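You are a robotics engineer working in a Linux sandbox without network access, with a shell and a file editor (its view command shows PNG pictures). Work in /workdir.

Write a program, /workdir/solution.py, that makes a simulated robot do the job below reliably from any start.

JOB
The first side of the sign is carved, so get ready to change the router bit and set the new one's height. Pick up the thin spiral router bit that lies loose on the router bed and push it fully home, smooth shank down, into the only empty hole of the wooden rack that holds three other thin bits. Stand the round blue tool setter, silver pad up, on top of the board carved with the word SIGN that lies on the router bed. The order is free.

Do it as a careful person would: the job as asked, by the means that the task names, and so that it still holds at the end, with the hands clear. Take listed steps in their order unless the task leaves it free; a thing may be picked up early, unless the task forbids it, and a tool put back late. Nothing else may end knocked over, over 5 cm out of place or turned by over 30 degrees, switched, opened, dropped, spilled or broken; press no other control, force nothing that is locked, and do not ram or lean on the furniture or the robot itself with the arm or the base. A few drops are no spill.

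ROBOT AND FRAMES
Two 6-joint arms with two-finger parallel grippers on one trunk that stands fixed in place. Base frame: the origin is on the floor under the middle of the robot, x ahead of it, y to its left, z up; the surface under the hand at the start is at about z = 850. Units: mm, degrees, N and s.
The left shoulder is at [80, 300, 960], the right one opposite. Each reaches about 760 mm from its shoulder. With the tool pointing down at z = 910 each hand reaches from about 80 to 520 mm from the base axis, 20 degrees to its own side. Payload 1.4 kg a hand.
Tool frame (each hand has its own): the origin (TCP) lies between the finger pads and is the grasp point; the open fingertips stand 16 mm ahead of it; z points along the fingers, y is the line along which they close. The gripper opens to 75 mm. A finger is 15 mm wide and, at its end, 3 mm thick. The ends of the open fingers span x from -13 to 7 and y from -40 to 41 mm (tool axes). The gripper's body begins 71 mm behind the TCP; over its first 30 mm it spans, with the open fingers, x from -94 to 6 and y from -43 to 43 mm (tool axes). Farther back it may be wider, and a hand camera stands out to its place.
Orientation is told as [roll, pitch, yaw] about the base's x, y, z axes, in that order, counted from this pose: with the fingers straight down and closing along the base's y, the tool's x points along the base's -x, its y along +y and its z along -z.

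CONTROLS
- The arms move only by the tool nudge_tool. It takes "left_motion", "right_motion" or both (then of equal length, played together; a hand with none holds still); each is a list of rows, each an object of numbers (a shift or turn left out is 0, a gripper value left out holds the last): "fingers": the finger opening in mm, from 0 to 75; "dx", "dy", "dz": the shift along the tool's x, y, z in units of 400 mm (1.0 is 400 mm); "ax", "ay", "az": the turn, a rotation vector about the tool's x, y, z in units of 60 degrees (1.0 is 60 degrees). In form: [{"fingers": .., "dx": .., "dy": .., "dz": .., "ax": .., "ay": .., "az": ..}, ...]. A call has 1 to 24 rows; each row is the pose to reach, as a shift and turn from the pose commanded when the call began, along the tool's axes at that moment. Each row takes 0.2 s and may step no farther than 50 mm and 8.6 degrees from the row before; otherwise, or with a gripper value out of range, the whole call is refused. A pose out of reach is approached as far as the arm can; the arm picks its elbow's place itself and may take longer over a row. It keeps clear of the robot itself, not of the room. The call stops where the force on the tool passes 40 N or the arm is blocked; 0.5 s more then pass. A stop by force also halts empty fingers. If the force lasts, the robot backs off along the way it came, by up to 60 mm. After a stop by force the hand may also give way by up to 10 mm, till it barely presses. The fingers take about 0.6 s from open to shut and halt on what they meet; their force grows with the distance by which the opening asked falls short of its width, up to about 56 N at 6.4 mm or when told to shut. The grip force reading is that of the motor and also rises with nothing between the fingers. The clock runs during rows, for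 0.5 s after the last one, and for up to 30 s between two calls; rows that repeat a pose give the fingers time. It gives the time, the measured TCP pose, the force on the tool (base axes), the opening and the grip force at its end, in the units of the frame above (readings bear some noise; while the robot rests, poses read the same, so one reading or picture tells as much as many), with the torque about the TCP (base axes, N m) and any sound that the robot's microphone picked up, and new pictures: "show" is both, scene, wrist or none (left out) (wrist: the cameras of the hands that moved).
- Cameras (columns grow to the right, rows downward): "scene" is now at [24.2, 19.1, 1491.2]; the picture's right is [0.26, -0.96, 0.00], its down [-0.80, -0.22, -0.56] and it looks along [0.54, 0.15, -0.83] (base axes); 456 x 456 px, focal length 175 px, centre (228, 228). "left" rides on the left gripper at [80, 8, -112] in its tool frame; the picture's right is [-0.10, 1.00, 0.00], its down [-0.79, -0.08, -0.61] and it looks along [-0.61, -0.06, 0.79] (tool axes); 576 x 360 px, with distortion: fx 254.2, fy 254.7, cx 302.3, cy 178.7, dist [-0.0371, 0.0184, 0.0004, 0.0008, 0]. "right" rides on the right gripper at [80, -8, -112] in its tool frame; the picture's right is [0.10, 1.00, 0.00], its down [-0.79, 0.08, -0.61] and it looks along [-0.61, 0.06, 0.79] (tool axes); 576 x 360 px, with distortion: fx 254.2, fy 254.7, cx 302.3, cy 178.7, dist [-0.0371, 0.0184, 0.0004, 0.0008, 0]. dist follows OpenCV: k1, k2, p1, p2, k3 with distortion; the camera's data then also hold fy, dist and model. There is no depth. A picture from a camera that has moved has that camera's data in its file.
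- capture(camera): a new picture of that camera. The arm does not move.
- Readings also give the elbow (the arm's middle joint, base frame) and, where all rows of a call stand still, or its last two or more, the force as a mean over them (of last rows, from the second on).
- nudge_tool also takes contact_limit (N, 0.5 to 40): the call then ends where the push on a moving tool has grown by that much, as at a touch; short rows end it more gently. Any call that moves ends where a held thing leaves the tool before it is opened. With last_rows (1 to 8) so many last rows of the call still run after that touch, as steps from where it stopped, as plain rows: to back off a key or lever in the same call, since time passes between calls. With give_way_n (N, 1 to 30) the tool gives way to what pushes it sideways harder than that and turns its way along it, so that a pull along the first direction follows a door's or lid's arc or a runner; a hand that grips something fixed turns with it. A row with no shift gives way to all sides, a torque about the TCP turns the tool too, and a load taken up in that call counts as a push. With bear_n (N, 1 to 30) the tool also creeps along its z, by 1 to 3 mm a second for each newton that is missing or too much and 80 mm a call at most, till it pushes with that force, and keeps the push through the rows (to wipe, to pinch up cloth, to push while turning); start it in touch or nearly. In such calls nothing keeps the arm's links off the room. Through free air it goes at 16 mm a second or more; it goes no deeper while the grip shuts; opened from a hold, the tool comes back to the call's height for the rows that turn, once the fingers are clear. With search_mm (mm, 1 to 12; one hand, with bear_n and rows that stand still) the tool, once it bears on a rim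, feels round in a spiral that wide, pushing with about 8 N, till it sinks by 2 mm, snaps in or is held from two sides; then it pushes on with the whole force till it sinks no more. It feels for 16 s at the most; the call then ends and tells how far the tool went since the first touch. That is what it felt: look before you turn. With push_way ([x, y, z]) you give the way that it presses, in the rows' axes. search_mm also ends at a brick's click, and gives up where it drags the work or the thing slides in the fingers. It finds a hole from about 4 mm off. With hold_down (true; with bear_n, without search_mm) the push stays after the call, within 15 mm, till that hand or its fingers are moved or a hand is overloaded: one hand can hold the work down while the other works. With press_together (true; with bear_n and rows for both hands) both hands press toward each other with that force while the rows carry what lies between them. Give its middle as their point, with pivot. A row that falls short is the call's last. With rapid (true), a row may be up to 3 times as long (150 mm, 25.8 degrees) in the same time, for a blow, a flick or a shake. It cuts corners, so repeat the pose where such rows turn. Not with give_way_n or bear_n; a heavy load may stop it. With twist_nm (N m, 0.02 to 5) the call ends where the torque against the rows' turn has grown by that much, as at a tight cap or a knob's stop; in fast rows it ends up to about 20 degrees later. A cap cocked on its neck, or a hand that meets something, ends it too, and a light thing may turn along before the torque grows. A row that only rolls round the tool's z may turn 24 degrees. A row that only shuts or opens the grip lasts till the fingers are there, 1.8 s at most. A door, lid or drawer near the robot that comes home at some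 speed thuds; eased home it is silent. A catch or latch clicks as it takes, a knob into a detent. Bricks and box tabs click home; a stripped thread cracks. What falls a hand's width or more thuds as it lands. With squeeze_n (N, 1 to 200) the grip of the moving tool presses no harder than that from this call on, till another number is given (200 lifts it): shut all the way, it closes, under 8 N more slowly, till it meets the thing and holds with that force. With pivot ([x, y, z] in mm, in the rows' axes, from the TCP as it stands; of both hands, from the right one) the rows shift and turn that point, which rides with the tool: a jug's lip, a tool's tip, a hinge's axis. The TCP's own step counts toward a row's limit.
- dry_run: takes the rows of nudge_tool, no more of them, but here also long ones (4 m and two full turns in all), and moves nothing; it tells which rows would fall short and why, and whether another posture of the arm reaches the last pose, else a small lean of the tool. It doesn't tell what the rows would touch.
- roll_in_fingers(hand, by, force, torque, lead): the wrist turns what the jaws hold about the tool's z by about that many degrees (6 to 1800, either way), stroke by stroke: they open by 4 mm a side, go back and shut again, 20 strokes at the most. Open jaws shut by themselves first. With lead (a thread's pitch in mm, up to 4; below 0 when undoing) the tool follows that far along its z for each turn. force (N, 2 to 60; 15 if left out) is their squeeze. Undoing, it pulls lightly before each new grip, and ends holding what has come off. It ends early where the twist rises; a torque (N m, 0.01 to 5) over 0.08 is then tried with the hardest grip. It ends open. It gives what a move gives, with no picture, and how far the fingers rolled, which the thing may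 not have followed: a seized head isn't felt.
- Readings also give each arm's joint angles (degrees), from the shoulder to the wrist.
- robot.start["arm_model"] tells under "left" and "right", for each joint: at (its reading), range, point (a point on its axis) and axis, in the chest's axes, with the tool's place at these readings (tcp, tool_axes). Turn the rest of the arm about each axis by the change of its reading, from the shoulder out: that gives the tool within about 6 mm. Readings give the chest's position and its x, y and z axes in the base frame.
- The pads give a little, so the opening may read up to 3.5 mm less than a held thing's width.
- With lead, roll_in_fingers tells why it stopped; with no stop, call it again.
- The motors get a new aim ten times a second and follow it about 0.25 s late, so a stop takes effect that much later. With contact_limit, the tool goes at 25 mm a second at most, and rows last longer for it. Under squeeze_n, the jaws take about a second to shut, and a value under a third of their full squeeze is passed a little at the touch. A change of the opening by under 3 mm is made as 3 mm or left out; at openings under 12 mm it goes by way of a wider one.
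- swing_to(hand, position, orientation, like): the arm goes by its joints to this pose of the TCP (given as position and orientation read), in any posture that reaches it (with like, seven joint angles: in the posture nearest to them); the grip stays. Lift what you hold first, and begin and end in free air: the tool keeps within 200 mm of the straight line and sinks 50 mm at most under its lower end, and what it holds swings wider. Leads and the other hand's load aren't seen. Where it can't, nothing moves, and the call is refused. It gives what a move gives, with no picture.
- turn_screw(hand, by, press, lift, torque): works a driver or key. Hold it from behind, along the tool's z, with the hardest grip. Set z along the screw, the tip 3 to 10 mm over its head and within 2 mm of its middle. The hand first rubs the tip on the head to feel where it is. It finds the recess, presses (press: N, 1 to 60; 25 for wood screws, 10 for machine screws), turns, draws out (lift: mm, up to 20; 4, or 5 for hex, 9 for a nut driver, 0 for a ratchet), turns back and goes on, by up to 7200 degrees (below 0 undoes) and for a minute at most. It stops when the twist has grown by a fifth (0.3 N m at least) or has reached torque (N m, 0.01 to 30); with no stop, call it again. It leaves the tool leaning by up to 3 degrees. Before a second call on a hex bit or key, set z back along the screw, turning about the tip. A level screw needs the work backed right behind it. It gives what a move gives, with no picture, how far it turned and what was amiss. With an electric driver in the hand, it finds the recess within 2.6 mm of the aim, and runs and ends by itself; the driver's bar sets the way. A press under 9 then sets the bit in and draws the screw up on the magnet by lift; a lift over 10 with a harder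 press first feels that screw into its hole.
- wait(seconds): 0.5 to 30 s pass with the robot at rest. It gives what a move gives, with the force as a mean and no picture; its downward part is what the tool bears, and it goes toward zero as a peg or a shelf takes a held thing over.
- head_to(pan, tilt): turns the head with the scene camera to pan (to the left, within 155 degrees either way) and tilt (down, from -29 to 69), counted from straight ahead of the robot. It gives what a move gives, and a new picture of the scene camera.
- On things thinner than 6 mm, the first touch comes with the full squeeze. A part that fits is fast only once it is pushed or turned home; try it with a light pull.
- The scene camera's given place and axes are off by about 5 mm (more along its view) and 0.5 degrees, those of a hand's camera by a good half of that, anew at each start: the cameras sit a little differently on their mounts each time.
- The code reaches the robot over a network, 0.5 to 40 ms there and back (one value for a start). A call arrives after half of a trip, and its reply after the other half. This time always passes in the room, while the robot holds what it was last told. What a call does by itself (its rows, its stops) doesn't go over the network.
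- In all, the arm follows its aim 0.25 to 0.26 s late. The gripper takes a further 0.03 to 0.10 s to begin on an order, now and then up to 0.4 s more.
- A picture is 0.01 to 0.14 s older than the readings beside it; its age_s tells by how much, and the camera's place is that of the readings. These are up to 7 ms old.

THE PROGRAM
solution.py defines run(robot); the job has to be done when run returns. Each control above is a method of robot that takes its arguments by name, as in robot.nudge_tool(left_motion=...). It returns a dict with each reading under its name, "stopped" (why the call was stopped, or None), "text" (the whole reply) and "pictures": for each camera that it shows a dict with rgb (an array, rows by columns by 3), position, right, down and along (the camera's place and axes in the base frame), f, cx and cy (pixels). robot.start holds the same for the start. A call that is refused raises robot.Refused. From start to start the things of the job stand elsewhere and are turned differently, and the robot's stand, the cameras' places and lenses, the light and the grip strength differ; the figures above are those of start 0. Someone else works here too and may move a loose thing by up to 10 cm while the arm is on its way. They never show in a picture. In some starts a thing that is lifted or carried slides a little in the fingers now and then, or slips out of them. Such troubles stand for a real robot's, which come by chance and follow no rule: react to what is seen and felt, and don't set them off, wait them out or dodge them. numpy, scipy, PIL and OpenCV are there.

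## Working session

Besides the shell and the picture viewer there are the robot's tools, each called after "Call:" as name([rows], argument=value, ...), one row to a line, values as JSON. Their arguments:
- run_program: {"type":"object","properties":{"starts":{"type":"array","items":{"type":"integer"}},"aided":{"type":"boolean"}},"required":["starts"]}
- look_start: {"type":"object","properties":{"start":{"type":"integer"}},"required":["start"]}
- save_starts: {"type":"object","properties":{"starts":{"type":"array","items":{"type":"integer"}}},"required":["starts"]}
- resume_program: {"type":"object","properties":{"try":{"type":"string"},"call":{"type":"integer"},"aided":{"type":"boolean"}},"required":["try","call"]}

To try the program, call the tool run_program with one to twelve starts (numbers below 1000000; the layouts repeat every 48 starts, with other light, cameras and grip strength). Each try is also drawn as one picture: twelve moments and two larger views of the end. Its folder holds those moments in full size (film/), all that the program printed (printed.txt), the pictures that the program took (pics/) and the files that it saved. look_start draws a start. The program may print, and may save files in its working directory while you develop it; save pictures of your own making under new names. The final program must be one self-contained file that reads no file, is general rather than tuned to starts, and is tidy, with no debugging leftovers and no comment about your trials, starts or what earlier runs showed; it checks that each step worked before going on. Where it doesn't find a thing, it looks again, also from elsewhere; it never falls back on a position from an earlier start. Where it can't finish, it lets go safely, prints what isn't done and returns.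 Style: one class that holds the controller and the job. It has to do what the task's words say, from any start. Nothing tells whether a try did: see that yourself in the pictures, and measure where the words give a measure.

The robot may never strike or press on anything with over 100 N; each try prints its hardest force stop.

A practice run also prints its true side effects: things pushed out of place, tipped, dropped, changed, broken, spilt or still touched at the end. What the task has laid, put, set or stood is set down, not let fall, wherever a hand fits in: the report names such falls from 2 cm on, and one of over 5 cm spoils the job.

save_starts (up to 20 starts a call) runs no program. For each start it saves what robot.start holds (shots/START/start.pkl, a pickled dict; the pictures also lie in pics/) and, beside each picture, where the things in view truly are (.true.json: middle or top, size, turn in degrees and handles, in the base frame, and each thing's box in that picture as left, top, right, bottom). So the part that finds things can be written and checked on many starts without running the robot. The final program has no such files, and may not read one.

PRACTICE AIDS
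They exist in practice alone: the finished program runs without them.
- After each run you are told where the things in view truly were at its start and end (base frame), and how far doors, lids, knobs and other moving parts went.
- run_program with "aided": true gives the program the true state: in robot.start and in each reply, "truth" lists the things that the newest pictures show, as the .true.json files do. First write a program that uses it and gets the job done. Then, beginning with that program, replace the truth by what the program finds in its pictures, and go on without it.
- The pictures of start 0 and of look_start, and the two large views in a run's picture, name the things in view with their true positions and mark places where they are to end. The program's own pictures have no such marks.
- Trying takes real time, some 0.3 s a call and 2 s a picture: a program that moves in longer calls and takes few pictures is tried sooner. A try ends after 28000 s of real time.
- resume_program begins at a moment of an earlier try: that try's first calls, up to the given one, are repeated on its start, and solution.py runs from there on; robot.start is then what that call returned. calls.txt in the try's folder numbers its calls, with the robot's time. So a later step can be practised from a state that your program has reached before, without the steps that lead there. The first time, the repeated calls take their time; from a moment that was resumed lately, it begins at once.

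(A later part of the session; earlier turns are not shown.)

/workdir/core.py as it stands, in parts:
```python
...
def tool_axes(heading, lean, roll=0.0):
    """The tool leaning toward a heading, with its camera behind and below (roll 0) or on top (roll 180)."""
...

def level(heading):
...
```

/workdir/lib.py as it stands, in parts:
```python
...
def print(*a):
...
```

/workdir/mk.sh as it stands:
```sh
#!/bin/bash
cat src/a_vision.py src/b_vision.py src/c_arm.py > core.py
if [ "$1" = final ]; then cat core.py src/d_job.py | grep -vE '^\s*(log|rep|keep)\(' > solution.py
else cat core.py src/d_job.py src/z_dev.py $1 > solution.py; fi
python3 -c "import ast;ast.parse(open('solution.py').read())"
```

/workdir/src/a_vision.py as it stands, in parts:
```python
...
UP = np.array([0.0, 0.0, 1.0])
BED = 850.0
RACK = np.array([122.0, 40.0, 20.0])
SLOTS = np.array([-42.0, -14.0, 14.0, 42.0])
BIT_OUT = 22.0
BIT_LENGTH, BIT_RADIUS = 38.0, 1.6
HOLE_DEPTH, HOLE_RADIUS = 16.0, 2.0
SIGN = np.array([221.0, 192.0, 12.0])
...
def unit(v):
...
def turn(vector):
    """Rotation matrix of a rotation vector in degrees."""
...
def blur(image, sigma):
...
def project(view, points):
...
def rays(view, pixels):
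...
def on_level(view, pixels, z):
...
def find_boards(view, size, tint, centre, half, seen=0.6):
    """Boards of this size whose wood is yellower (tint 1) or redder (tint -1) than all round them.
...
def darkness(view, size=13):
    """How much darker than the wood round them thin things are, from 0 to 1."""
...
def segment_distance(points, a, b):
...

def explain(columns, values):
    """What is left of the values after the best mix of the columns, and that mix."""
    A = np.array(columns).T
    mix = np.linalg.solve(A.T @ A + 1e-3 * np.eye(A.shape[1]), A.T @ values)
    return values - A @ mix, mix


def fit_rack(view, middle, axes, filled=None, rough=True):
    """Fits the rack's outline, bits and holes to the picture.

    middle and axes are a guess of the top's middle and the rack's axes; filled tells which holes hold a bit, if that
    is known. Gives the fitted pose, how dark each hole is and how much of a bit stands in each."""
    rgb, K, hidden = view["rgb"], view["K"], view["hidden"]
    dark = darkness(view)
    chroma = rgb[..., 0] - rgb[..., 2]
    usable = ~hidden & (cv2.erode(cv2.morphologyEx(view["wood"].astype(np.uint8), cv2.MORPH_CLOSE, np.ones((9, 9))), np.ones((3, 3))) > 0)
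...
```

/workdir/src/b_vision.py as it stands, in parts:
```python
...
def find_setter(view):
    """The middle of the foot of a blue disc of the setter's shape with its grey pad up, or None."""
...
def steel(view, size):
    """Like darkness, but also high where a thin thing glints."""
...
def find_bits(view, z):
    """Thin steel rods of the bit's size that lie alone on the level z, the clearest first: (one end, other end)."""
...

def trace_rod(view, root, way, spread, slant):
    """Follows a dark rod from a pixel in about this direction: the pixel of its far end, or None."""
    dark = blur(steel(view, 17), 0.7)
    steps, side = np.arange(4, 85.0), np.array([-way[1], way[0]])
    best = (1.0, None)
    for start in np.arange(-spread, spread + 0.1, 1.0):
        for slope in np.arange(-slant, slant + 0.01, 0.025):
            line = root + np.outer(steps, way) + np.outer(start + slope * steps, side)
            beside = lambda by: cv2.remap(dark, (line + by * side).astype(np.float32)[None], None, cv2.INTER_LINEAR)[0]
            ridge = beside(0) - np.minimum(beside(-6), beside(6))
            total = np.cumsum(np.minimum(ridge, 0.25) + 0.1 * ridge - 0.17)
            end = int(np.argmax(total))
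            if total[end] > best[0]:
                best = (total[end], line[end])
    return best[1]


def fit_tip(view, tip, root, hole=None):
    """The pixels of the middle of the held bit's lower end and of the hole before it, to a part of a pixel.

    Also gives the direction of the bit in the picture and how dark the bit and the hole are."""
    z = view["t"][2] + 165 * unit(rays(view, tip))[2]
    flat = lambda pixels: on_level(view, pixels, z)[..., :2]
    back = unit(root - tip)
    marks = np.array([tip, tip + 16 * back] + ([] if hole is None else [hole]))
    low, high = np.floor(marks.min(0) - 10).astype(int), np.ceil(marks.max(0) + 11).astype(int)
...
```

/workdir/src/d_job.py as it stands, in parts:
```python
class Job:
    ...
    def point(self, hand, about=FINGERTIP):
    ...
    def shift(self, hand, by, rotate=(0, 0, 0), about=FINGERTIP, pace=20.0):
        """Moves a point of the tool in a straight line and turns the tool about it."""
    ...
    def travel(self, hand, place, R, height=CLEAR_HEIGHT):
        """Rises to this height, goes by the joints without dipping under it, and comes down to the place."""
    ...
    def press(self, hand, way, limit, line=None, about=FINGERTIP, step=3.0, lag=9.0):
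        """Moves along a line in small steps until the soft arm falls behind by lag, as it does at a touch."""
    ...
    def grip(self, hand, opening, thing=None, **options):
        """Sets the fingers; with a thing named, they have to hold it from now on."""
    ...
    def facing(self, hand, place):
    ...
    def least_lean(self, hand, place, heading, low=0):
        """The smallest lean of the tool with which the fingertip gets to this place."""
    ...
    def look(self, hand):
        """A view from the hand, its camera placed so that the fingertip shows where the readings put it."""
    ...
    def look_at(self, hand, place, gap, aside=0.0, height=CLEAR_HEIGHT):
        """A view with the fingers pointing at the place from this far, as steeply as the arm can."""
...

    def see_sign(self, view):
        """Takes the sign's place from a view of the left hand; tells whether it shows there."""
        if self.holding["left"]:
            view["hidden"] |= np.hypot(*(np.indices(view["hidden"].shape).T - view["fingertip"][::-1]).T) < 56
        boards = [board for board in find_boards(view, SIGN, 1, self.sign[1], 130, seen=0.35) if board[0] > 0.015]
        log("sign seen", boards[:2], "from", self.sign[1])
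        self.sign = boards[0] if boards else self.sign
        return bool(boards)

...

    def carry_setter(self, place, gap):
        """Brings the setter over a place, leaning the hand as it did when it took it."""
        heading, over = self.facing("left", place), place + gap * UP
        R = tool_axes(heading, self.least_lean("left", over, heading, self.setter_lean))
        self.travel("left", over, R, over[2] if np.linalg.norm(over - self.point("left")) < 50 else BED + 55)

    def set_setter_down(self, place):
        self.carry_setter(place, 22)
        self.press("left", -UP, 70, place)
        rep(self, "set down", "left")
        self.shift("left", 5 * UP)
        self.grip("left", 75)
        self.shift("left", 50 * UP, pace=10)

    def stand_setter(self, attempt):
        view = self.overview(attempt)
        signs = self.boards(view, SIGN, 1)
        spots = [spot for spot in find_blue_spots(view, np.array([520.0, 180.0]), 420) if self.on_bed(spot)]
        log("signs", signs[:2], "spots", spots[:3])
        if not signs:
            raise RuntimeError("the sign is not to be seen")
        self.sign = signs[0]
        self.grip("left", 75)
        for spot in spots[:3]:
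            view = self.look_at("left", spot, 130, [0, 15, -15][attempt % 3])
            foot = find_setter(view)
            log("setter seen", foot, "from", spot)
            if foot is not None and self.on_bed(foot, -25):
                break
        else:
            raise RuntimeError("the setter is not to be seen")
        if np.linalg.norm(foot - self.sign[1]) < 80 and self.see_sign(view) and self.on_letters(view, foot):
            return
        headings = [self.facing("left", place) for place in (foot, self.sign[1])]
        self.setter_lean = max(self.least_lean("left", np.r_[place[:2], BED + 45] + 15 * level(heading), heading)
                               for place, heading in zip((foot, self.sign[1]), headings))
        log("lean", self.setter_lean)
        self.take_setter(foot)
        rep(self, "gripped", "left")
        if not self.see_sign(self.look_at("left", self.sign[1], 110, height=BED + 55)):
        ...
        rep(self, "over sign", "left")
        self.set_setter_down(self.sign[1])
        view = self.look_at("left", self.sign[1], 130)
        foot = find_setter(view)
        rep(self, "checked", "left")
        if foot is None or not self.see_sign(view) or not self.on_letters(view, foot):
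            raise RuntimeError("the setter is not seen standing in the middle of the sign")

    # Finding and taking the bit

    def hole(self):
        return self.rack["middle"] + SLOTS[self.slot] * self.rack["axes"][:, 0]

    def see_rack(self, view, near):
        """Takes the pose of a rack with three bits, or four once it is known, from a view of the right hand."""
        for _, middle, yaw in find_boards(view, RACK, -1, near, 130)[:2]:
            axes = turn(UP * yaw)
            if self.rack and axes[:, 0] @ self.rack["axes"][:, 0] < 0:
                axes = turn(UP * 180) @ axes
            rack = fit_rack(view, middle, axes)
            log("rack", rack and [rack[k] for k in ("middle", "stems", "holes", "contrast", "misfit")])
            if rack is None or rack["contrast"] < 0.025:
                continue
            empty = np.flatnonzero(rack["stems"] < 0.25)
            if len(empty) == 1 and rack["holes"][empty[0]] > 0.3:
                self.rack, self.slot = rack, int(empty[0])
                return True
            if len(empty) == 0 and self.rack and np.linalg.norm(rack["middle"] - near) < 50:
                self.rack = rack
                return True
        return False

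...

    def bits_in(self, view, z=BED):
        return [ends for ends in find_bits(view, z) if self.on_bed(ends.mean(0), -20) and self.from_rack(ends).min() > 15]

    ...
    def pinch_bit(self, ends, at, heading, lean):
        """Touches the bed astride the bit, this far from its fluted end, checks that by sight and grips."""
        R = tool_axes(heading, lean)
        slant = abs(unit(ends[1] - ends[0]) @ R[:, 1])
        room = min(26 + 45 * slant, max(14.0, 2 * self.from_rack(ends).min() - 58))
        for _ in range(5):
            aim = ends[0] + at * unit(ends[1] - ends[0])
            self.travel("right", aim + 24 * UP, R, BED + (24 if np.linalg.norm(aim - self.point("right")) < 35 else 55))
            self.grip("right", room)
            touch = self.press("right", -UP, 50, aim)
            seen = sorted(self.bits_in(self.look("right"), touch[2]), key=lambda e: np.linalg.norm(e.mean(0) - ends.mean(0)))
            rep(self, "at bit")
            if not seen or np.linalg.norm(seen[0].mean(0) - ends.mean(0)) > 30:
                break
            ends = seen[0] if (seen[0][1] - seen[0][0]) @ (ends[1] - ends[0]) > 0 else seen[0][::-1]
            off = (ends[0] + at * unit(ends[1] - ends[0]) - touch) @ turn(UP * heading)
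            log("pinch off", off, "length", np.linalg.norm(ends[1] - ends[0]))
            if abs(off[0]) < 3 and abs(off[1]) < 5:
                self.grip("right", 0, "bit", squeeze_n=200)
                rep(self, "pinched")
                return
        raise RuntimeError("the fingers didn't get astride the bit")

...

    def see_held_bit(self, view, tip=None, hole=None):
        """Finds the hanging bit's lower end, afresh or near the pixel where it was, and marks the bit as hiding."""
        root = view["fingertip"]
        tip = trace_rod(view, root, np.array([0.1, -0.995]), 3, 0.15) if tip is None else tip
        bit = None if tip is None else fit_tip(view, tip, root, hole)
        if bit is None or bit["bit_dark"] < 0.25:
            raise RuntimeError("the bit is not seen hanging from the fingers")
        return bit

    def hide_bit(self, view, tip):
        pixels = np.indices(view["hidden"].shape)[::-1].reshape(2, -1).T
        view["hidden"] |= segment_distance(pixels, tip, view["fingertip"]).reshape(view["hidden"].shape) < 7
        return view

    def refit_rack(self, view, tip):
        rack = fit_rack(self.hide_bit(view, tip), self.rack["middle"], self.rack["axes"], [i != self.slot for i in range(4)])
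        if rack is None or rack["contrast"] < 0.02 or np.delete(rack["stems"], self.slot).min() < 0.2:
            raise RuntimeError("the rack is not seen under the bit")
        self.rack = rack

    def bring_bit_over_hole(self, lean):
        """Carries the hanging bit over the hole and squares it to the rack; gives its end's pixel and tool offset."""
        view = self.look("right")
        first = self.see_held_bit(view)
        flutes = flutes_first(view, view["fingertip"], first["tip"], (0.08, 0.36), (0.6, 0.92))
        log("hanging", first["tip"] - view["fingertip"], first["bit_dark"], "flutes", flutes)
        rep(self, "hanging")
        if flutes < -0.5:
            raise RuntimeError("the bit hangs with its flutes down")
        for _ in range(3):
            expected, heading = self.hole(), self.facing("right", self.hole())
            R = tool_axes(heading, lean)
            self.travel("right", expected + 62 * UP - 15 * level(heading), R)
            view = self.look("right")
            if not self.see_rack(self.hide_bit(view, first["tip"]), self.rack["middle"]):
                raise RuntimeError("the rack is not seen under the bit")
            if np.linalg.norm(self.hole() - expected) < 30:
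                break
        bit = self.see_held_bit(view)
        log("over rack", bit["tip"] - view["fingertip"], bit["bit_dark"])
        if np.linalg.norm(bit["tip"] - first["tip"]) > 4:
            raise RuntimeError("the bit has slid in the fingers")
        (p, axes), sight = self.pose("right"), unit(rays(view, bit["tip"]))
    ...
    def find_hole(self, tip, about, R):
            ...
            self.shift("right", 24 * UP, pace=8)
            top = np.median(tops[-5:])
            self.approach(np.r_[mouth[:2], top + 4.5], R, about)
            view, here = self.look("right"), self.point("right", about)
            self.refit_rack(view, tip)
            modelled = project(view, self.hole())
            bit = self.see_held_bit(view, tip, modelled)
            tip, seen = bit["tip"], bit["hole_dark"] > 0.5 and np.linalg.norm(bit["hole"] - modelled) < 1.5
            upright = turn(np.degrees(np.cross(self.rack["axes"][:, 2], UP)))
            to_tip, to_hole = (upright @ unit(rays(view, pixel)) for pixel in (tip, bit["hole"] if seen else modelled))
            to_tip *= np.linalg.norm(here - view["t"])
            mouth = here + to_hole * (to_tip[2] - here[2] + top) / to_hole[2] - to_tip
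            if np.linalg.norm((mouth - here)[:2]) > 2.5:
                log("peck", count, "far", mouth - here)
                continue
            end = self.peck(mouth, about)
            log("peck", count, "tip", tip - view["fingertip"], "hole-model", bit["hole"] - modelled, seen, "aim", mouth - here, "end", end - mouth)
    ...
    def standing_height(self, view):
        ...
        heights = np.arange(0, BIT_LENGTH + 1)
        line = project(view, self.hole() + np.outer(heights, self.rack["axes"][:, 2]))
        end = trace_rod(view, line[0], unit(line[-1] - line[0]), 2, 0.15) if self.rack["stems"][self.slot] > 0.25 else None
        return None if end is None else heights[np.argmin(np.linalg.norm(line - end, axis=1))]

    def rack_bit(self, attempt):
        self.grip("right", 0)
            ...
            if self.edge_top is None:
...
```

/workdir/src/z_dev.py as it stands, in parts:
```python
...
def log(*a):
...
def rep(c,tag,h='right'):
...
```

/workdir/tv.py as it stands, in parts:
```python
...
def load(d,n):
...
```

```bash
cd /workdir && cat > lg.sh <<'E'
#!/bin/bash
# lg.sh run from to : log with picture numbers folded in
python3 - "$@" <<'P'
import sys,re
t=open(f'/workdir/runs/{sys.argv[1]}/log.txt').read()
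t=re.sub(r'  <v0*(\d+) \w+>\n',r'v\1 ',t).replace(', ',',').replace('.0,',',').replace('.0]',']')
L=t.split('\n'); a,b=(int(x) for x in sys.argv[2:4]) if len(sys.argv)>3 else (0,999)
if len(sys.argv)==3: L=[l for l in L if re.search(sys.argv[2],l)]
print('\n'.join(l[:200] for l in L[a:b]))
P
E
chmod +x lg.sh; ./lg.sh 021_start3 0 15; echo; ./lg.sh 021_start0 0 34
```

```text
v1 signs [[0.057,[491.1,412.5,862],75],[0.026,[836.1,-190,862],90]] spots [[408,140,850],[616,184,850]]
v2 setter seen [422.7,104.9,848.5] from [408,140,850]
lean 6
v3 over setter None from [422.7,104.9,848.5]
TROUBLE the fingers didn't get round the setter
 [19s] trouble ft [416.5,107.5,882.9] [0.1,-5.5,-30] w 75.0  setter(486,139,858 yaw34 tilt0 foot850) sign(485,397,856 yaw77 tilt0 foot850)
v4 signs [[0.058,[486.2,412.2,862],80],[0.033,[836.1,-190,862],90]] spots [[480,152,850],[620,188,850]]
v5 setter seen [505.7,121.7,855.5] from [480,152,850]
lean 12
v6 over setter [500.9,123.3,854.8] from [505.7,121.7,855.5]
v7 at setter [492.4,126.2,855.8] touch [498,123.7,856.4]
 [46s] touch ft [498,123.7,856.4] [-0.3,-11.7,-23.1] w 74.9  setter(486,139,858 yaw34 tilt0 foot850) sign(485,397,856 yaw77 tilt0 foot850)
v8 over setter [495.5,125,857.9] from [492.4,126.2,855.8]
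v9 at setter [489.6,125.2,855] touch [492.5,125.8,855]
 [64s] touch ft [492.5,125.8,855] [0,-13,-22.6] w 74.9  setter(486,139,858 yaw34 tilt0 foot850) sign(485,397,856 yaw77 tilt0 foot850)

v1 signs [[0.04,[546.2,506.9,862],60],[0.033,[935.9,-151.6,862],90]] spots [[716,224,850],[620,188,850]]
v2 setter seen [623.9,184.5,849.9] from [716,224,850]
lean 32
v3 over setter [623.7,181.7,852.5] from [623.9,184.5,849.9]
v4 at setter [623.1,182.4,851.9] touch [622.5,182,851.3]
 [35s] touch ft [622.5,182,851.3] [0.2,-32.7,-12.5] w 75.0  setter(623,185,858 yaw68 tilt0 foot850) sign(537,498,856 yaw-120 tilt0 foot850)
 [37s] gripped ft [625.8,190.2,852.1] [0.7,-33.5,-11.9] w 52.6  setter(626,192,858 yaw69 tilt1 foot850) sign(537,498,856 yaw-120 tilt0 foot850)
v5 sign seen [[0.048,[542.2,500.6,862],60]] from [546.2,506.9,862]
v6 sign seen [[0.033,[552.6,503.9,862],60]] from [542.2,500.6,862]
 [44s] over sign ft [542.4,501.2,906.5] [-0.1,-32.2,23.4] w 52.6  setter(543,501,912 yaw104 tilt2 foot903) sign(537,498,856 yaw-120 tilt0 foot850)
 [55s] set down ft [558.2,506.4,865.2] [0.4,-34.2,23.1] w 52.6  setter(559,506,871 yaw104 tilt2 foot862) sign(537,498,856 yaw-120 tilt0 foot850)
v7  [62s] checked ft [508.9,484.9,982.3] [0.2,-20.8,23.3] w 74.6  setter(560,505,869 yaw104 tilt7 foot857) sign(537,498,856 yaw-120 tilt0 foot850)
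sign seen [[0.039,[548.7,497.6,862],60]] from [552.6,503.9,862]
setter off the middle [12.67,-7.4,0]
v8 rack places [[527,-269,870],[700,-79,870],[970.4,-315.7,870]]
v9 rack [[528.4,-271.5,874.1],[0.55,0.69,0.73,-0.02],[0.91,0.9,0.9,0.82],0.052,0.007]
search None [[518.6,-133,851.6]]
v10 close look [[502.4,-130.3,851.6,541.1,-131.1,851.6]]
flutes 1.289
v11 edge [[371.8,-220,850],0] from [369.8,-220,850]
v12 edge [[372.8,-220,849.1],0] touch [389.7,-220.2,849.1]
v13 search None [[520.8,-131.4,851.6]]
v14 close look [[501.7,-129.5,851.6,540.7,-130.1,851.6]]
flutes 1.565
v15  [120s] at bit ft [510.8,-129.6,849.6] [0.8,-39.4,-1.6] w 26.0  bit(519,-130,852 yaw90 tilt90 foot850) rack(530,-270,860 yaw180 tilt0 foot850)
TROUBLE the fingers didn't get astride the bit
 [120s] trouble ft [510.8,-129.6,849.6] [0.8,-39.4,-1.6] w 26.0  bit(519,-130,852 yaw90 tilt90 foot850) rack(530,-270,860 yaw180 tilt0 foot850)
rack places [[528.4,-271.5,874.1]]
v16 rack [[528.3,-272.9,873.1],[0.55,0.72,0.75,-0.01],[0.94,0.93,0.91,0.85],0.051,0.007]
search None [[518.1,-135.1,851.6]]
v17 close look [[501.4,-129.8,851.6,540.4,-130.5,851.6]]
flutes 1.397
v18  [149s] at bit ft [510.8,-129.9,849.6] [0.8,-39.5,-1.8] w 26.0  bit(519,-130,852 yaw90 tilt90 foot850) rack(530,-270,860 yaw180 tilt0 foot850)
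TROUBLE the fingers didn't get astride the bit
```

```bash
cd /workdir && ./lg.sh 021_start3 'at bit' | head -3; python3 sv.py 021_start0 3 .75 - 5 6 7 9 12 15
```

```text
v73  [573s] at bit ft [409.9,-183.8,843.3] [-0.2,-39.4,-0.5] w 25.9  bit(419,-180,852 yaw90 tilt90 foot850) rack(430,-320,860 yaw180 tilt0 foot850)
v76  [600s] at bit ft [409.8,-185.7,843.5] [0,-38.7,0.1] w 25.9  bit(419,-180,852 yaw90 tilt90 foot850) rack(430,-320,860 yaw180 tilt0 foot850)
v81  [634s] at bit ft [411,-183.7,843.2] [-0.5,-39.7,-0.1] w 25.9  bit(419,-180,852 yaw90 tilt90 foot850) rack(430,-320,860 yaw180 tilt0 foot850)
```

View /workdir/v/a.png

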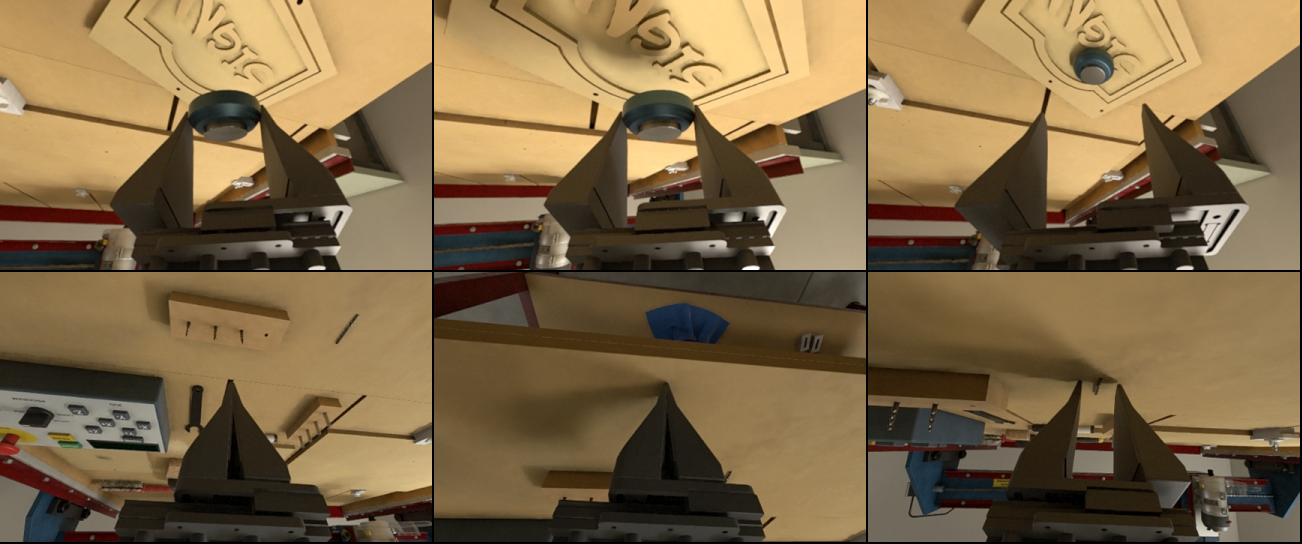

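```bash
cd /workdir && python3 - <<'E'
s=open('src/a_vision.py').read()
i=s.index('def fit_rack')
new='''def fit_board(view, size, middle, axes, slots=(), filled=None):
    """Fits a board's outline to the picture, and the holes at these slots along it with the bits that stand in them.

    middle and axes are a guess of the top's middle and the board's axes; filled tells which holes hold a bit, if that
    is known. Gives the fitted pose, how dark each hole is and how much of a bit stands in each."""
    rgb, K, hidden = view["rgb"], view["K"], view["hidden"]
    dark = darkness(view)
    chroma = rgb[..., 0] - rgb[..., 2]
    wood = cv2.morphologyEx(view["wood"].astype(np.uint8), cv2.MORPH_CLOSE, np.ones((9, 9)))
    usable = ~hidden & (cv2.erode(wood, np.ones((3, 3))) > 0)
    if usable.sum() < 2000:
        return None
    tint = (rgb[..., 1] - rgb[..., 2] - np.median(view["hue"][usable]) * chroma) / np.median(chroma[usable])
    ring = np.array([[1, 1, 0], [-1, 1, 0], [-1, -1, 0], [1, -1, 0]]) * size / 2
    faces = [ring] + [np.array([p, p - size[2] * UP, q - size[2] * UP, q]) for p, q in zip(ring, np.roll(ring, -1, 0))]
    slots = np.outer(slots, [1, 0, 0])
    pose = lambda x: (middle + x[:3], turn(x[3:]) @ axes)

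    def pixels_near(x, outlines, width, mask):
        origin, R = pose(x)
        canvas = np.zeros(mask.shape, np.uint8)
        for outline in outlines:
            line = np.round(project(view, origin + outline @ R.T)).clip(-2000, 2000).astype(np.int32)
            cv2.polylines(canvas, [line], True, 1, int(width))
        v, u = np.nonzero((canvas > 0) & mask)
        return np.column_stack([u, v]).astype(float), (v, u)

    def face_columns(x, uv, shown, sigma):
        origin, R = pose(x)
        ramp = (uv - uv.mean(0)) / 100
        columns = [np.ones(len(uv)), ramp[:, 0], ramp[:, 1]]
        for face in shown:
            quad = project(view, origin + face @ R.T)
            edge = np.roll(quad, -1, 0) - quad
            normal = np.column_stack([edge[:, 1], -edge[:, 0]]) / (np.linalg.norm(edge, axis=1)[:, None] + 1e-9)
            c = ndtr((uv @ normal.T - (quad * normal).sum(1)) / sigma)
            cover = np.maximum(c[:, 0] + c[:, 2] - 1, 0) * np.maximum(c[:, 1] + c[:, 3] - 1, 0)
            columns += [cover] + ([cover * ramp[:, 0], cover * ramp[:, 1]] if face is ring else [])
        return columns

    def bit_columns(x, uv, sigma, filled):
        origin, R = pose(x)
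        eye, d = (view["t"] - origin) @ R, rays(view, uv) @ R
        flat = eye[:2] - d[:, :2] * eye[2] / np.minimum(d[:, 2:], -1e-3)
        soft = sigma * np.linalg.norm(eye) / K[0, 0]
        cover = lambda r, radius: ndtr((radius - r) / soft) - ndtr((-radius - r) / soft)
        columns = [np.ones(len(uv))]
        for slot, has_bit in zip(slots[:, :2], filled):
            lower = cover(np.linalg.norm(flat - slot, axis=1), HOLE_RADIUS)
            columns.append(lower)
            for height in (7, 14, 20) if has_bit else ():
                end = eye[:2] + (slot - eye[:2]) * eye[2] / (eye[2] - height)
                upper = np.maximum(cover(segment_distance(flat, slot, end), 1.5), lower)
                columns.append(upper - lower)
                lower = upper
        return columns

    x, mix, every = np.zeros(6), np.zeros((0, 4)), [True] * len(slots)
    holds = every if filled is None else filled
    for sigma in (5.0, 2.5, 2.0, 1.1, 1.1) if filled is None else (2.0, 1.1, 1.1):
        origin, R = pose(x)
        with_bits = len(slots) > 0 and sigma <= 2
        shown = [f for f in faces if np.cross(f[1] - f[0], f[2] - f[1]) @ ((view["t"] - origin) @ R - f[0]) > 0]
        extra = np.sqrt(max(sigma ** 2 - 1.0, 0.2))
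        share = np.maximum(blur(usable.astype(np.float32), extra), 1e-3)
        edge_uv, edge_at = pixels_near(x, shown, 4 * sigma + 6, usable)
        stems = [np.array([s, s + UP * BIT_OUT * has_bit]) for s, has_bit in zip(slots, holds)]
        stem_uv, stem_at = pixels_near(x, stems, 4 * sigma + 10, ~hidden)
        if len(edge_uv) < 300 or len(stem_uv) < 15 * len(slots):
            return None
        thin = max(1, int(sigma))
        edge_uv, edge_value = edge_uv[::thin], (blur(tint * usable, extra) / share)[edge_at][::thin]
        stem_value = blur(dark, extra)[stem_at]

        def misfit(x):
            parts = [explain(face_columns(x, edge_uv, shown, sigma), edge_value)[0] / 0.03]
            if with_bits:
                parts.append(explain(bit_columns(x, stem_uv, sigma, holds), stem_value)[0] / 0.12)
            return np.concatenate(parts + [x[2:5] / ([6.0, 3.0, 3.0] if sigma <= 2 else [2.0, 0.7, 0.7])])

        x = least_squares(lambda y: misfit(y - 100), x + 100, diff_step=2e-4, max_nfev=12, xtol=1e-4).x - 100
        if with_bits:
            probe_uv, probe_at = pixels_near(x, [np.array([s, s + UP * BIT_OUT]) for s in slots], 14, ~hidden)
            if len(probe_uv) < 60:
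                return None
            mix = explain(bit_columns(x, probe_uv, sigma, every), blur(dark, extra)[probe_at])[1][1:].reshape(-1, 4)
            if filled is None:
                holds = list(mix[:, 1:3].mean(1) > 0.2)
    origin, R = pose(x)
    contrast = explain(face_columns(x, edge_uv, shown, sigma), edge_value)[1][3]
    return dict(middle=origin, axes=R, holes=mix[:, 0], stems=mix[:, 1:3].mean(1), tint=contrast)


def levelling(board):
    """The turn that takes the error of the arm's readings out of a view, told from a board that lies level."""
    return turn(np.degrees(np.cross(board["axes"][:, 2], UP)))
'''
open('src/a_vision.py','w').write(s[:i]+new)
E
./mk.sh; cat > t18.py <<'E'
from tv import *
import time
for d,n in [('021_start0',5),('021_start0',6),('021_start0',7),('020_start0',16),('020_start0',18),('020_start3',6),('020_start22',15),('020_start22',16)]:
    v=load(d,n); S=np.array(v['T']['carved sign']['centre'])+[0,0,6]; w=v['now']['left_grip_width']
    if w<60: v["hidden"] |= np.hypot(*(np.indices(v["hidden"].shape).T - v["fingertip"][::-1]).T) < 56
    t=time.time(); b=find_boards(v,SIGN,1,S,130,seen=.35)[0]; t1=time.time(); f=fit_board(v,SIGN,b[1],turn(UP*b[2]))
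    print(d,n,w,'ft',v['ft'],'rough',b[1]-S,'fit',f['middle']-S,'lev',v['ft']+levelling(f)@(f['middle']-v['ft'])-S,np.degrees(f['axes'][:2,2]),round(f['tint'],3),f'{t1-t:.1f} {time.time()-t1:.1f}s')
E
python3 t18.py; python3 sv.py 021_start0 4 4 270,115,340,185 15 18 021_start3:73 021_start3:76
```

```text
021_start0 5 52.6 ft [510.5 488.5 964. ] rough [ 6.5 -3.4  0. ] fit [-0.3 -0.2  2. ] lev [-0.8 -1.4  1.8] [-0.3 -0.7] 0.043 0.0 0.2s
021_start0 6 52.6 ft [542.4 501.2 906.5] rough [22.  31.9  0. ] fit [-0.5  0.6  1.6] lev [-0.8 -0.3  1.7] [-0.3 -1.2] 0.039 0.0 0.2s
021_start0 7 74.6 ft [508.9 484.9 982.3] rough [10.4  3.2  0. ] fit [-0.6  0.6  0.9] lev [-0.8 -0.7  0.7] [-0.1 -0.6] 0.04 0.0 0.2s
020_start0 16 49.1 ft [515.6 495.3 964. ] rough [10.4  3.2  0. ] fit [-0.6  0.2  2.2] lev [ 0.2 -1.7  2.3] [ 0.5 -1.1] 0.063 0.0 0.1s
020_start0 18 74.8 ft [501.9 491.1 973. ] rough [10.6  2.3  0. ] fit [ 0.5 -1.4  1.3] lev [ 0.5 -2.1  1.3] [ 0.  -0.4] 0.042 0.0 0.2s
020_start3 6 52.6 ft [469.5 406.3 971. ] rough [32.7 10.1  0. ] fit [17.5  9.5  6. ] lev [7.9 7.4 3.5] [-5.2 -1.2] 0.049 0.0 0.2s
020_start22 15 52.8 ft [452.5 322.9 971.3] rough [ 36.7 -12.7   0. ] fit [ 3.3 12.5 -1.1] lev [ 3.9 16.8 -0.4] [0.3 2.2] 0.037 0.0 0.2s
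020_start22 16 74.8 ft [ 423.6  310.3 1001.6] rough [ 28.7 -12.6   0. ] fit [18.4 -7.3  2.7] lev [8.6 1.9 0.5] [-4.1  3.8] 0.043 0.0 0.2s
```

View /workdir/v/a.png

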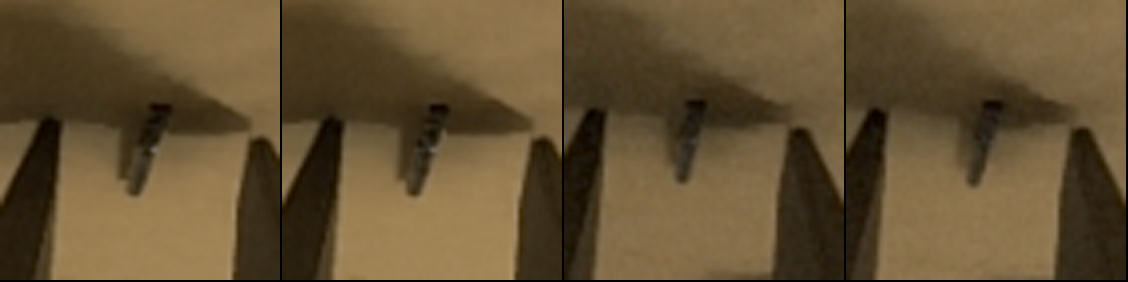

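```bash
cd /workdir && python3 - <<'E'
s=open('src/b_vision.py').read()
i=s.index('def trace_rod'); j=s.index('def fit_tip')
new='''def trace_rod(view, a, b, spread, slant):
    """Finds a dark rod that lies about on the line from pixel a to pixel b: the pixels of its two ends, or None."""
    dark = blur(steel(view, 17), 0.7)
    way, steps = unit(b - a), np.arange(0, np.linalg.norm(b - a), 0.5)
    side = np.array([-way[1], way[0]])
    best = (2.0, None)
    for offset, slope in product(np.arange(-spread, spread + 0.1), np.arange(-slant, slant + 0.01, 0.03)):
        line = a + np.outer(steps, way) + np.outer(offset + slope * (steps - steps.mean()), side)
        cuts = (line + np.array([-6, 0, 6])[:, None, None] * side).astype(np.float32)
        ridge = [-0.5, 1, -0.5] @ cv2.remap(dark, cuts, None, cv2.INTER_LINEAR)
        total = np.cumsum(np.minimum(ridge, 0.25) + 0.1 * ridge - 0.17)
        gain = total - np.minimum.accumulate(total)
        end = int(np.argmax(gain))
        if gain[end] > best[0]:
            best = (gain[end], line[[np.argmin(total[:end + 1]), end]])
    return best[1]


def find_bit_again(view, ends, z):
    """The ends of a bit that lies on the level z about at these ends, pointing away from the camera, or None."""
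    a, b = project(view, np.column_stack([ends[:, :2], [z, z]]))
    flipped = a[1] > b[1]
    a, b = (b, a) if flipped else (a, b)
    pixels = trace_rod(view, a - 12 * unit(b - a), b + 12 * unit(b - a), 12, 0.27)
    if pixels is None or not 0.7 < np.linalg.norm(pixels[1] - pixels[0]) / (np.linalg.norm(b - a) + 5) < 1.3:
        return None
    found = np.array([on_level(view, pixels[0] + [0, 0.7], z), on_level(view, pixels[1] - [0, 0.7], z + 2 * BIT_RADIUS)])
    found[:, 2] = z + BIT_RADIUS
    return found[::-1] if flipped else found


'''
open('src/b_vision.py','w').write(s[:i]+new+s[j:])

s=open('src/d_job.py').read()
def sub(a,b,cnt=1):
    global s
    assert a in s,a
    s=s.replace(a,b) if cnt==0 else s.replace(a,b,cnt)
def between(a,b,new):
    global s
    i=s.index(a); j=s.index(b,i); s=s[:i]+new+s[j:]
between('    def see_sign','    def carry_setter','''    def see_sign(self):
        """Takes the sign's pose from a view of the left hand; gives that view and the turn that levels it."""
        for _ in range(3):
            expected = self.sign["middle"]
            view = self.look_at("left", expected - 35 * level(self.facing("left", expected)), 135, height=BED + 55)
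            if self.holding["left"]:
                hide(view, view["fingertip"], view["fingertip"], 54)
            sign = next((as_board(*board[1:]) for board in find_boards(view, SIGN, 1, expected, 140, seen=0.35)), None)
            for _ in range(2):
                sign = sign and fit_board(view, SIGN, sign["middle"], sign["axes"])
            log("sign seen", sign and (sign["middle"], sign["tint"], np.degrees(sign["axes"][:2, 2])), "from", expected)
            if sign is None or sign["tint"] < 0.02:
                break
            self.sign = dict(sign, middle=self.point("left") + levelling(sign) @ (sign["middle"] - self.point("left")))
            if np.linalg.norm(self.sign["middle"] - expected) < 45:
                return view, sign
        raise RuntimeError("the hand doesn't see the sign")

    def setter_is_on_sign(self):
        """Whether the setter is seen in the sign's middle, where the letters bear it level."""
        view, sign = self.see_sign()
        foot = find_setter(view)
        if foot is None:
            return False
        eye, off = (view["t"] - sign["middle"]) @ sign["axes"], (foot - sign["middle"]) @ sign["axes"]
        off = eye + (off - eye) * eye[2] / (eye[2] - off[2])
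        log("setter off the middle", off)
        rep(self, "checked", "left")
        return bool(abs(off[0]) < 25 and abs(off[1]) < 14)

    def take_setter(self, foot):
        """Comes down round the setter until the fingers touch, centres them by sight and grips it by its rim."""
        sure = False
        for _ in range(6):
            heading = self.facing("left", foot)
            R = tool_axes(heading, self.least_lean("left", foot, heading, self.setter_lean))
            back = level(heading) * np.interp(self.setter_lean, [0, 15, 40], [6.5, 6.0, 2.0])
            self.travel("left", foot - back + 38 * UP, R, foot[2] + 38)
            seen = find_setter(self.look("left"))
            log("over setter", seen, "from", foot)
            if seen is None:
                break
            if np.linalg.norm(seen - foot) > 12:
                foot, sure = seen, False
                continue
            touch = self.press("left", -UP, 60, (foot if sure else seen) - back)
            foot, sure = find_setter(self.look("left")), True
            log("at setter", foot, "touch", touch)
            rep(self, "touch", "left")
            if foot is None:
                break
            off = (foot - back - touch) @ turn(UP * heading)
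            if abs(off[0]) < 4.5 and abs(off[1]) < 7 and off[2] > -11:
                self.setter_place = np.r_[foot[:2], touch[2]]
                self.grip("left", 0, "setter", squeeze_n=200)
                return
        raise RuntimeError("the fingers didn't get round the setter")

''')
between('    def carry_setter','    def stand_setter','''    def set_setter_down(self, place):
        """Lowers the setter till it stands, the hand leaning as it did when it took it, and lets go."""
        heading, over = self.facing("left", place), place + 35 * UP
        self.travel("left", over, tool_axes(heading, self.least_lean("left", over, heading, self.setter_lean)), BED + 55)
        self.press("left", -UP, 70, place - 4 * level(heading))
        log("aim", place - 4 * level(heading))
        rep(self, "set down", "left")
        self.shift("left", 5 * UP)
        self.grip("left", 75)
        self.shift("left", 50 * UP, pace=10)

''')
sub('self.sign = signs[0]','self.sign = as_board(*signs[0][1:])')
between('        if np.linalg.norm(foot - self.sign[1]) < 80','    # Finding and taking','''        if np.linalg.norm(foot - self.sign["middle"]) < 50 and self.setter_is_on_sign():
            return
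        places = [np.r_[place[:2], BED + 45] for place in (foot, self.sign["middle"])]
        self.setter_lean = max(self.least_lean("left", p + 15 * level(self.facing("left", p)), self.facing("left", p)) for p in places)
        log("lean", self.setter_lean)
        self.take_setter(foot)
        rep(self, "gripped", "left")
        self.see_sign()
        self.set_setter_down(self.sign["middle"])
        if not self.setter_is_on_sign():
            raise RuntimeError("the setter is not seen standing in the middle of the sign")

''')
sub('rack = fit_rack(view, middle, axes)','rack = fit_board(view, RACK, middle, axes, SLOTS)')
sub('"contrast", "misfit")','"tint")')
sub('rack["contrast"] < 0.025','rack["tint"] > -0.025')
sub('rack["contrast"] < 0.02 ','rack["tint"] > -0.02 ')
between('            seen = sorted(self.bits_in(self.look("right"), touch[2])','            off = (ends[0] + at','''            ends = find_bit_again(self.look("right"), ends, touch[2])
            rep(self, "at bit")
            if ends is None:
                break
''')
sub('''    def bits_in(self, view, z=BED):
        return [ends for ends in find_bits(view, z)''','''    def bits_in(self, view):
        return [ends for ends in find_bits(view, BED)''')
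between('    def see_held_bit','    def bring_bit','''    def see_held_bit(self, view, tip=None, hole=None):
        """Finds the hanging bit's lower end, afresh or near the pixel where it was, with the hole before it."""
        root = view["fingertip"]
        if tip is None:
            ends = trace_rod(view, root, root + [7, -70], 6, 0.15)
            tip = None if ends is None or np.linalg.norm(ends[0] - root) > 12 else ends[1]
        bit = None if tip is None else fit_tip(view, tip, root, hole)
        if bit is None or bit["bit_dark"] < 0.25:
            raise RuntimeError("the bit is not seen hanging from the fingers")
        return bit

    def refit_rack(self, view, tip):
        filled = [i != self.slot for i in range(len(SLOTS))]
        rack = fit_board(hide(view, tip, view["fingertip"], 7), RACK, self.rack["middle"], self.rack["axes"], SLOTS, filled)
        if rack is None or rack["tint"] > -0.02 or rack["stems"][filled].min() < 0.2:
            raise RuntimeError("the rack is not seen under the bit")
        self.rack = rack

''')
sub('self.hide_bit(view, first["tip"])','hide(view, first["tip"], view["fingertip"], 7)')
sub('upright = turn(np.degrees(np.cross(self.rack["axes"][:, 2], UP)))','upright = levelling(self.rack)')
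between('        end = trace_rod(view, line[0]','    def rack_bit','''        ends = trace_rod(view, line[0], line[-1], 3, 0.12) if self.rack["stems"][self.slot] > 0.25 else None
        return None if ends is None else heights[np.argmin(np.linalg.norm(line - ends[1], axis=1))]

''')
open('src/d_job.py','w').write(s)
s=open('src/a_vision.py').read()
sub('def explain(','''def hide(view, a, b, radius):
    """Marks what lies this near to the line between two pixels as hidden."""
    pixels = np.indices(view["hidden"].shape)[::-1].reshape(2, -1).T
    view["hidden"] |= segment_distance(pixels, a, b).reshape(view["hidden"].shape) < radius
    return view


def explain(''')
sub('def levelling(','''def as_board(middle, yaw):
    return dict(middle=middle, axes=turn(UP * yaw))


def levelling(''')
open('src/a_vision.py','w').write(s)
E
./mk.sh; cat > t19.py <<'E'
from tv import *
for d,n in [('021_start0',15),('021_start0',18),('021_start3',73),('021_start3',76)]:
    v=load(d,n); ft=v['ft']
    for dx,dy in((0,0),(5,3),(-6,-4)):
        e=find_bit_again(v,ft+np.array([[-9+dx,dy,0],[29+dx,dy,0]]),ft[2]); print(None if e is None else (e-ft)[:,:2].ravel(),end=' ')
    print()
E
python3 t19.py
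```

```text
[-1.9  1.  33.4 -1. ] [-1.8  0.9 33.5 -1. ] [-1.5  0.9 33.5 -0.9] 
[-1.3  0.4 33.5 -1.7] [-1.2  0.3 33.5 -1.7] [-0.8  0.3 33.7 -1.6] 
[-3.8 -0.5 24.7 -1.1] [-4.5 -0.5 24.7 -1.5] [-4.1 -0.4 25.6 -1.3] 
[-3.4  1.4 25.9  0.5] [-3.9  1.2 26.4  0.4] [-3.2  1.4 26.6  0.6] 
```

Call:
run_program(starts=[3,0], aided=true)

```text
start 3: the program ran to its end; ended at 402 s after 380 calls; force stops 0; side effects: none; picture: runs/022_start3/film.png
truly, at the start (base frame, mm): spiral router bit middle [419.0, -180.0, 852.0], turned 90.0 degrees; front bit rack hole top [430.0, -278.0, 854.0], turned 180.0 degrees; tool setter middle [409.0, 127.0, 858.0], turned 33.0 degrees; carved sign middle [485.0, 397.0, 856.0], turned 77.0 degrees; engraving router bit middle [430.0, -306.0, 873.0], turned 180.0 degrees; bit rack middle [430.0, -320.0, 860.0], turned 180.0 degrees; ball-nose router bit middle [430.0, -334.0, 873.0], turned 180.0 degrees; tool setter pad middle [409.0, 127.0, 868.0], slid to -0.0 (shut 0.0, open 3.0); forward jog key middle [570.0, -453.0, 903.0], slid to -0.0 (shut 0.0, open 3.0); collet spanner middle [623.0, -348.0, 852.0], turned 0.0 degrees; locating pin middle [560.0, -125.0, 876.0], turned -90.0 degrees; hold-down clamp middle [611.0, 171.0, 860.0], turned 91.0 degrees; locating pin middle [590.0, -125.0, 876.0], turned -90.0 degrees; down jog key middle [566.0, -508.0, 903.0], slid to -0.0 (shut 0.0, open 3.0); right jog key middle [595.0, -480.0, 903.0], slid to -0.0 (shut 0.0, open 3.0); back jog key middle [620.0, -453.0, 903.0], slid to -0.0 (shut 0.0, open 3.0)
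truly, at the end (base frame, mm): front bit rack hole top [430.0, -278.0, 854.0], turned 180.0 degrees; tool setter middle [484.0, 397.0, 870.0], turned 90.0 degrees; carved sign middle [485.0, 397.0, 856.0], turned 77.0 degrees; fine router bit middle [430.0, -362.0, 873.0], turned 180.0 degrees; ball-nose router bit middle [430.0, -334.0, 873.0], turned 180.0 degrees; bit rack middle [430.0, -320.0, 860.0], turned 180.0 degrees; engraving router bit middle [430.0, -306.0, 873.0], turned 180.0 degrees; tool setter pad middle [484.0, 397.0, 880.0], slid to -0.0 (shut 0.0, open 3.0); down jog key middle [566.0, -508.0, 903.0], slid to -0.0 (shut 0.0, open 3.0); forward jog key middle [570.0, -453.0, 903.0], slid to -0.0 (shut 0.0, open 3.0); program dial middle [585.0, -565.0, 909.0], turned to 180.0 degrees (shut 0.0, open 180.0); right jog key middle [595.0, -480.0, 903.0], slid to -0.0 (shut 0.0, open 3.0); left jog key middle [595.0, -426.0, 903.0], slid to -0.0 (shut 0.0, open 3.0); back jog key middle [620.0, -453.0, 903.0], slid to -0.0 (shut 0.0, open 3.0); power switch middle [585.0, -655.0, 909.0], turned to 0.0 degrees (shut 0.0, open 90.0); up jog key middle [622.0, -508.0, 903.0], slid to -0.0 (shut 0.0, open 3.0)
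truly, parts that move: tool setter pad slides from 0 (shut) to 3 (open) mm: -0 at the start, -0 to -0 on the way, -0 at the end; forward jog key slides from 0 (shut) to 3 (open) mm: -0 at the start, -0 to -0 on the way, -0 at the end; down jog key slides from 0 (shut) to 3 (open) mm: -0 at the start, -0 to -0 on the way, -0 at the end; right jog key slides from 0 (shut) to 3 (open) mm: -0 at the start, -0 to -0 on the way, -0 at the end; back jog key slides from 0 (shut) to 3 (open) mm: -0 at the start, -0 to -0 on the way, -0 at the end; program dial turns from 0 (shut) to 180 (open) degrees: 180 at the start, 180 to 180 on the way, 180 at the end; up jog key slides from 0 (shut) to 3 (open) mm: -0 at the start, -0 to -0 on the way, -0 at the end; power switch turns from 0 (shut) to 90 (open) degrees: 0 at the start, 0 to 0 on the way, 0 at the end
Not done: the spiral bit is not home in the rack (the bit didn't come to lie against the bed's front face).

start 0: the program ran to its end; ended at 339 s after 323 calls; force stops 0; side effects: none; picture: runs/022_start0/film.png
truly, at the start (base frame, mm): front bit rack hole top [530.0, -228.0, 854.0], turned 180.0 degrees; tool setter middle [623.0, 185.0, 858.0], turned 68.0 degrees; carved sign middle [537.0, 498.0, 856.0], turned -120.0 degrees; ball-nose router bit middle [530.0, -284.0, 873.0], turned 180.0 degrees; bit rack middle [530.0, -270.0, 860.0], turned 180.0 degrees; engraving router bit middle [530.0, -256.0, 873.0], turned 180.0 degrees; down jog key middle [666.0, -458.0, 903.0], slid to -0.0 (shut 0.0, open 3.0); hold-down clamp middle [711.0, 221.0, 860.0], turned 91.0 degrees; collet spanner middle [723.0, -298.0, 852.0], turned 0.0 degrees; locating pin middle [660.0, -75.0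, 876.0], turned -90.0 degrees; program dial middle [685.0, -515.0, 909.0], turned to 180.0 degrees (shut 0.0, open 180.0); locating pin middle [690.0, -75.0, 876.0], turned -90.0 degrees; pin block middle [705.0, -75.0, 860.0], turned -90.0 degrees; locating pin middle [720.0, -75.0, 876.0], turned -90.0 degrees; marker pen middle [794.0, -178.0, 859.0], turned -84.0 degrees; locating pin middle [750.0, -75.0, 876.0], turned -90.0 degrees
truly, at the end (base frame, mm): front bit rack hole top [530.0, -228.0, 854.0], turned 180.0 degrees; tool setter middle [541.0, 494.0, 870.0], turned 103.0 degrees; carved sign middle [537.0, 498.0, 856.0], turned -120.0 degrees; tool setter pad middle [541.0, 494.0, 880.0], slid to -0.0 (shut 0.0, open 3.0); fine router bit middle [530.0, -312.0, 873.0], turned 180.0 degrees; ball-nose router bit middle [530.0, -284.0, 873.0], turned 180.0 degrees; bit rack middle [530.0, -270.0, 860.0], turned 180.0 degrees
truly, parts that move: down jog key slides from 0 (shut) to 3 (open) mm: -0 at the start, -0 to -0 on the way, -0 at the end; program dial turns from 0 (shut) to 180 (open) degrees: 180 at the start, 180 to 180 on the way, 180 at the end; tool setter pad slides from 0 (shut) to 3 (open) mm: -0 at the start, -0 to -0 on the way, -0 at the end; power switch turns from 0 (shut) to 90 (open) degrees: 0 at the start, 0 to 0 on the way, 0 at the end; emergency stop button slides from 0 (shut) to 8 (open) mm: 0 at the start, 0 to 0 on the way, 0 at the end; forward jog key slides from 0 (shut) to 3 (open) mm: -0 at the start, -0 to -0 on the way, -0 at the end; left jog key slides from 0 (shut) to 3 (open) mm: -0 at the start, -0 to -0 on the way, -0 at the end; right jog key slides from 0 (shut) to 3 (open) mm: -0 at the start, -0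 to -0 on the way, -0 at the end
Not done: the spiral bit is not home in the rack (the bit didn't come to lie against the bed's front face).
```

```bash
cd /workdir && sed -i "s/^L=t.split/t=re.sub(r' (rack|sign)\\\\([^)]*yaw(180|-180) tilt0 foot850\\\\)','',t).replace('tilt','t').replace('foot','f').replace('yaw','y')\nL=t.split/" lg.sh; ./lg.sh 022_start3 'pinch|edge|upright|lean|TROU|laid|at bit' | head -22; echo; ./lg.sh 022_start0 'pinch|edge|upright|lean|TROU|laid|at bit' | head -14
```

```text
lean 6
TROUBLE the fingers didn't get round the setter
lean 6
TROUBLE a place is out of the right hand's sight
v17 edge [[268.8,-220,850],1] from [270.8,-220,850]
v18 edge [[270.8,-220,849.5],1] touch [286.8,-220.1,849.5]
v22  [158s] at bit ft [409,-183.4,843.6] [0.1,-38.9,0] w 25.9  bit(419,-180,852 y90 t90 f850)
pinch off [4.63,-0.51,1.6] length 29.776
v23  [174s] at bit ft [414.4,-183.7,843.7] [0.3,-39.2,0] w 25.9  bit(419,-180,852 y90 t90 f850)
pinch off [-1.04,0.19,1.6] length 28.606
 [176s] pinched ft [417.3,-186.4,843.5] [-0.4,-40,0] w 1.4  bit(422,-183,851 y92 t90 f849)
 [182s] before edge ft [228.4,-220.5,852.4] [-0.1,0.2,-0.1] w 1.4  bit(234,-216,849 y75 t130 f835)
 [192s] at edge ft [250.7,-221.4,854.1] [-0.6,2.4,-0.1] w 1.9  bit(256,-216,849 y73 t135 f834)
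 [200s] upright ft [253.8,-221.7,852] [-1,-27.3,0.7] w 1.4  bit(256,-216,851 y73 t139 f836)
lean 27.309 past -16.986 touch -20.015
TROUBLE the bit didn't come to lie against the bed's front face
 [238s] laid ft [321.3,-224,873.4] [0.1,-38.5,17.7] w 15.8  bit(335,-218,851 y107 t90 f849)
v27  [265s] at bit ft [333.7,-222.8,849.4] [0,-1.2,17.6] w 25.9  bit(335,-218,851 y107 t90 f849)
pinch off [1.21,1.33,1.6] length 36.456
 [267s] pinched ft [334.3,-222.8,849.4] [-0.3,-1.5,17.6] w 1.8  bit(336,-219,852 y107 t90 f849)
 [308s] laid ft [321.4,-207.5,859.7] [-0.7,-0.5,-83.5] w 16.2  bit(334,-207,851 y-175 t90 f849)
v30  [334s] at bit ft [332.5,-201.3,851.6] [1,-37.9,-72.7] w 35.0  bit(334,-207,851 y-175 t90 f849)

lean 32
v11 edge [[370.8,-220,850],0] from [369.8,-220,850]
v12 edge [[371.8,-220,849.3],0] touch [387.9,-220.3,849.3]
v15  [126s] at bit ft [511.4,-130.9,849.7] [0.7,-39.6,-2.1] w 26.2  bit(617,-153,851 y-75 t90 f849)
TROUBLE the fingers didn't get astride the bit
v18  [156s] at bit ft [609.8,-157.9,848.7] [-0.1,-39.3,13.5] w 26.0  bit(617,-153,851 y-75 t90 f849)
pinch off [5.98,4.89,1.6] length 34.174
v19  [172s] at bit ft [614.4,-151.5,848.9] [-0.1,-38.2,13.7] w 26.0  bit(617,-153,851 y-75 t90 f849)
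pinch off [-1.32,0.65,1.6] length 36.278
 [174s] pinched ft [617.6,-155.2,848.9] [-0.5,-39.1,13.5] w 1.8  bit(620,-158,852 y-75 t90 f849)
 [181s] before edge ft [328.2,-220.1,851.6] [-0.1,0.4,-0.2] w 1.8  bit(331,-218,851 y-155 t129 f837)
 [191s] at edge ft [352.6,-220.6,853.6] [-0.7,3,-0.2] w 2.2  bit(355,-218,853 y-154 t132 f838)
 [200s] upright ft [354.4,-221.5,851.3] [-0.5,-26.8,0.2] w 1.8  bit(355,-220,852 y-150 t134 f837)
lean 26.801 past -17.334 touch -19.18
```

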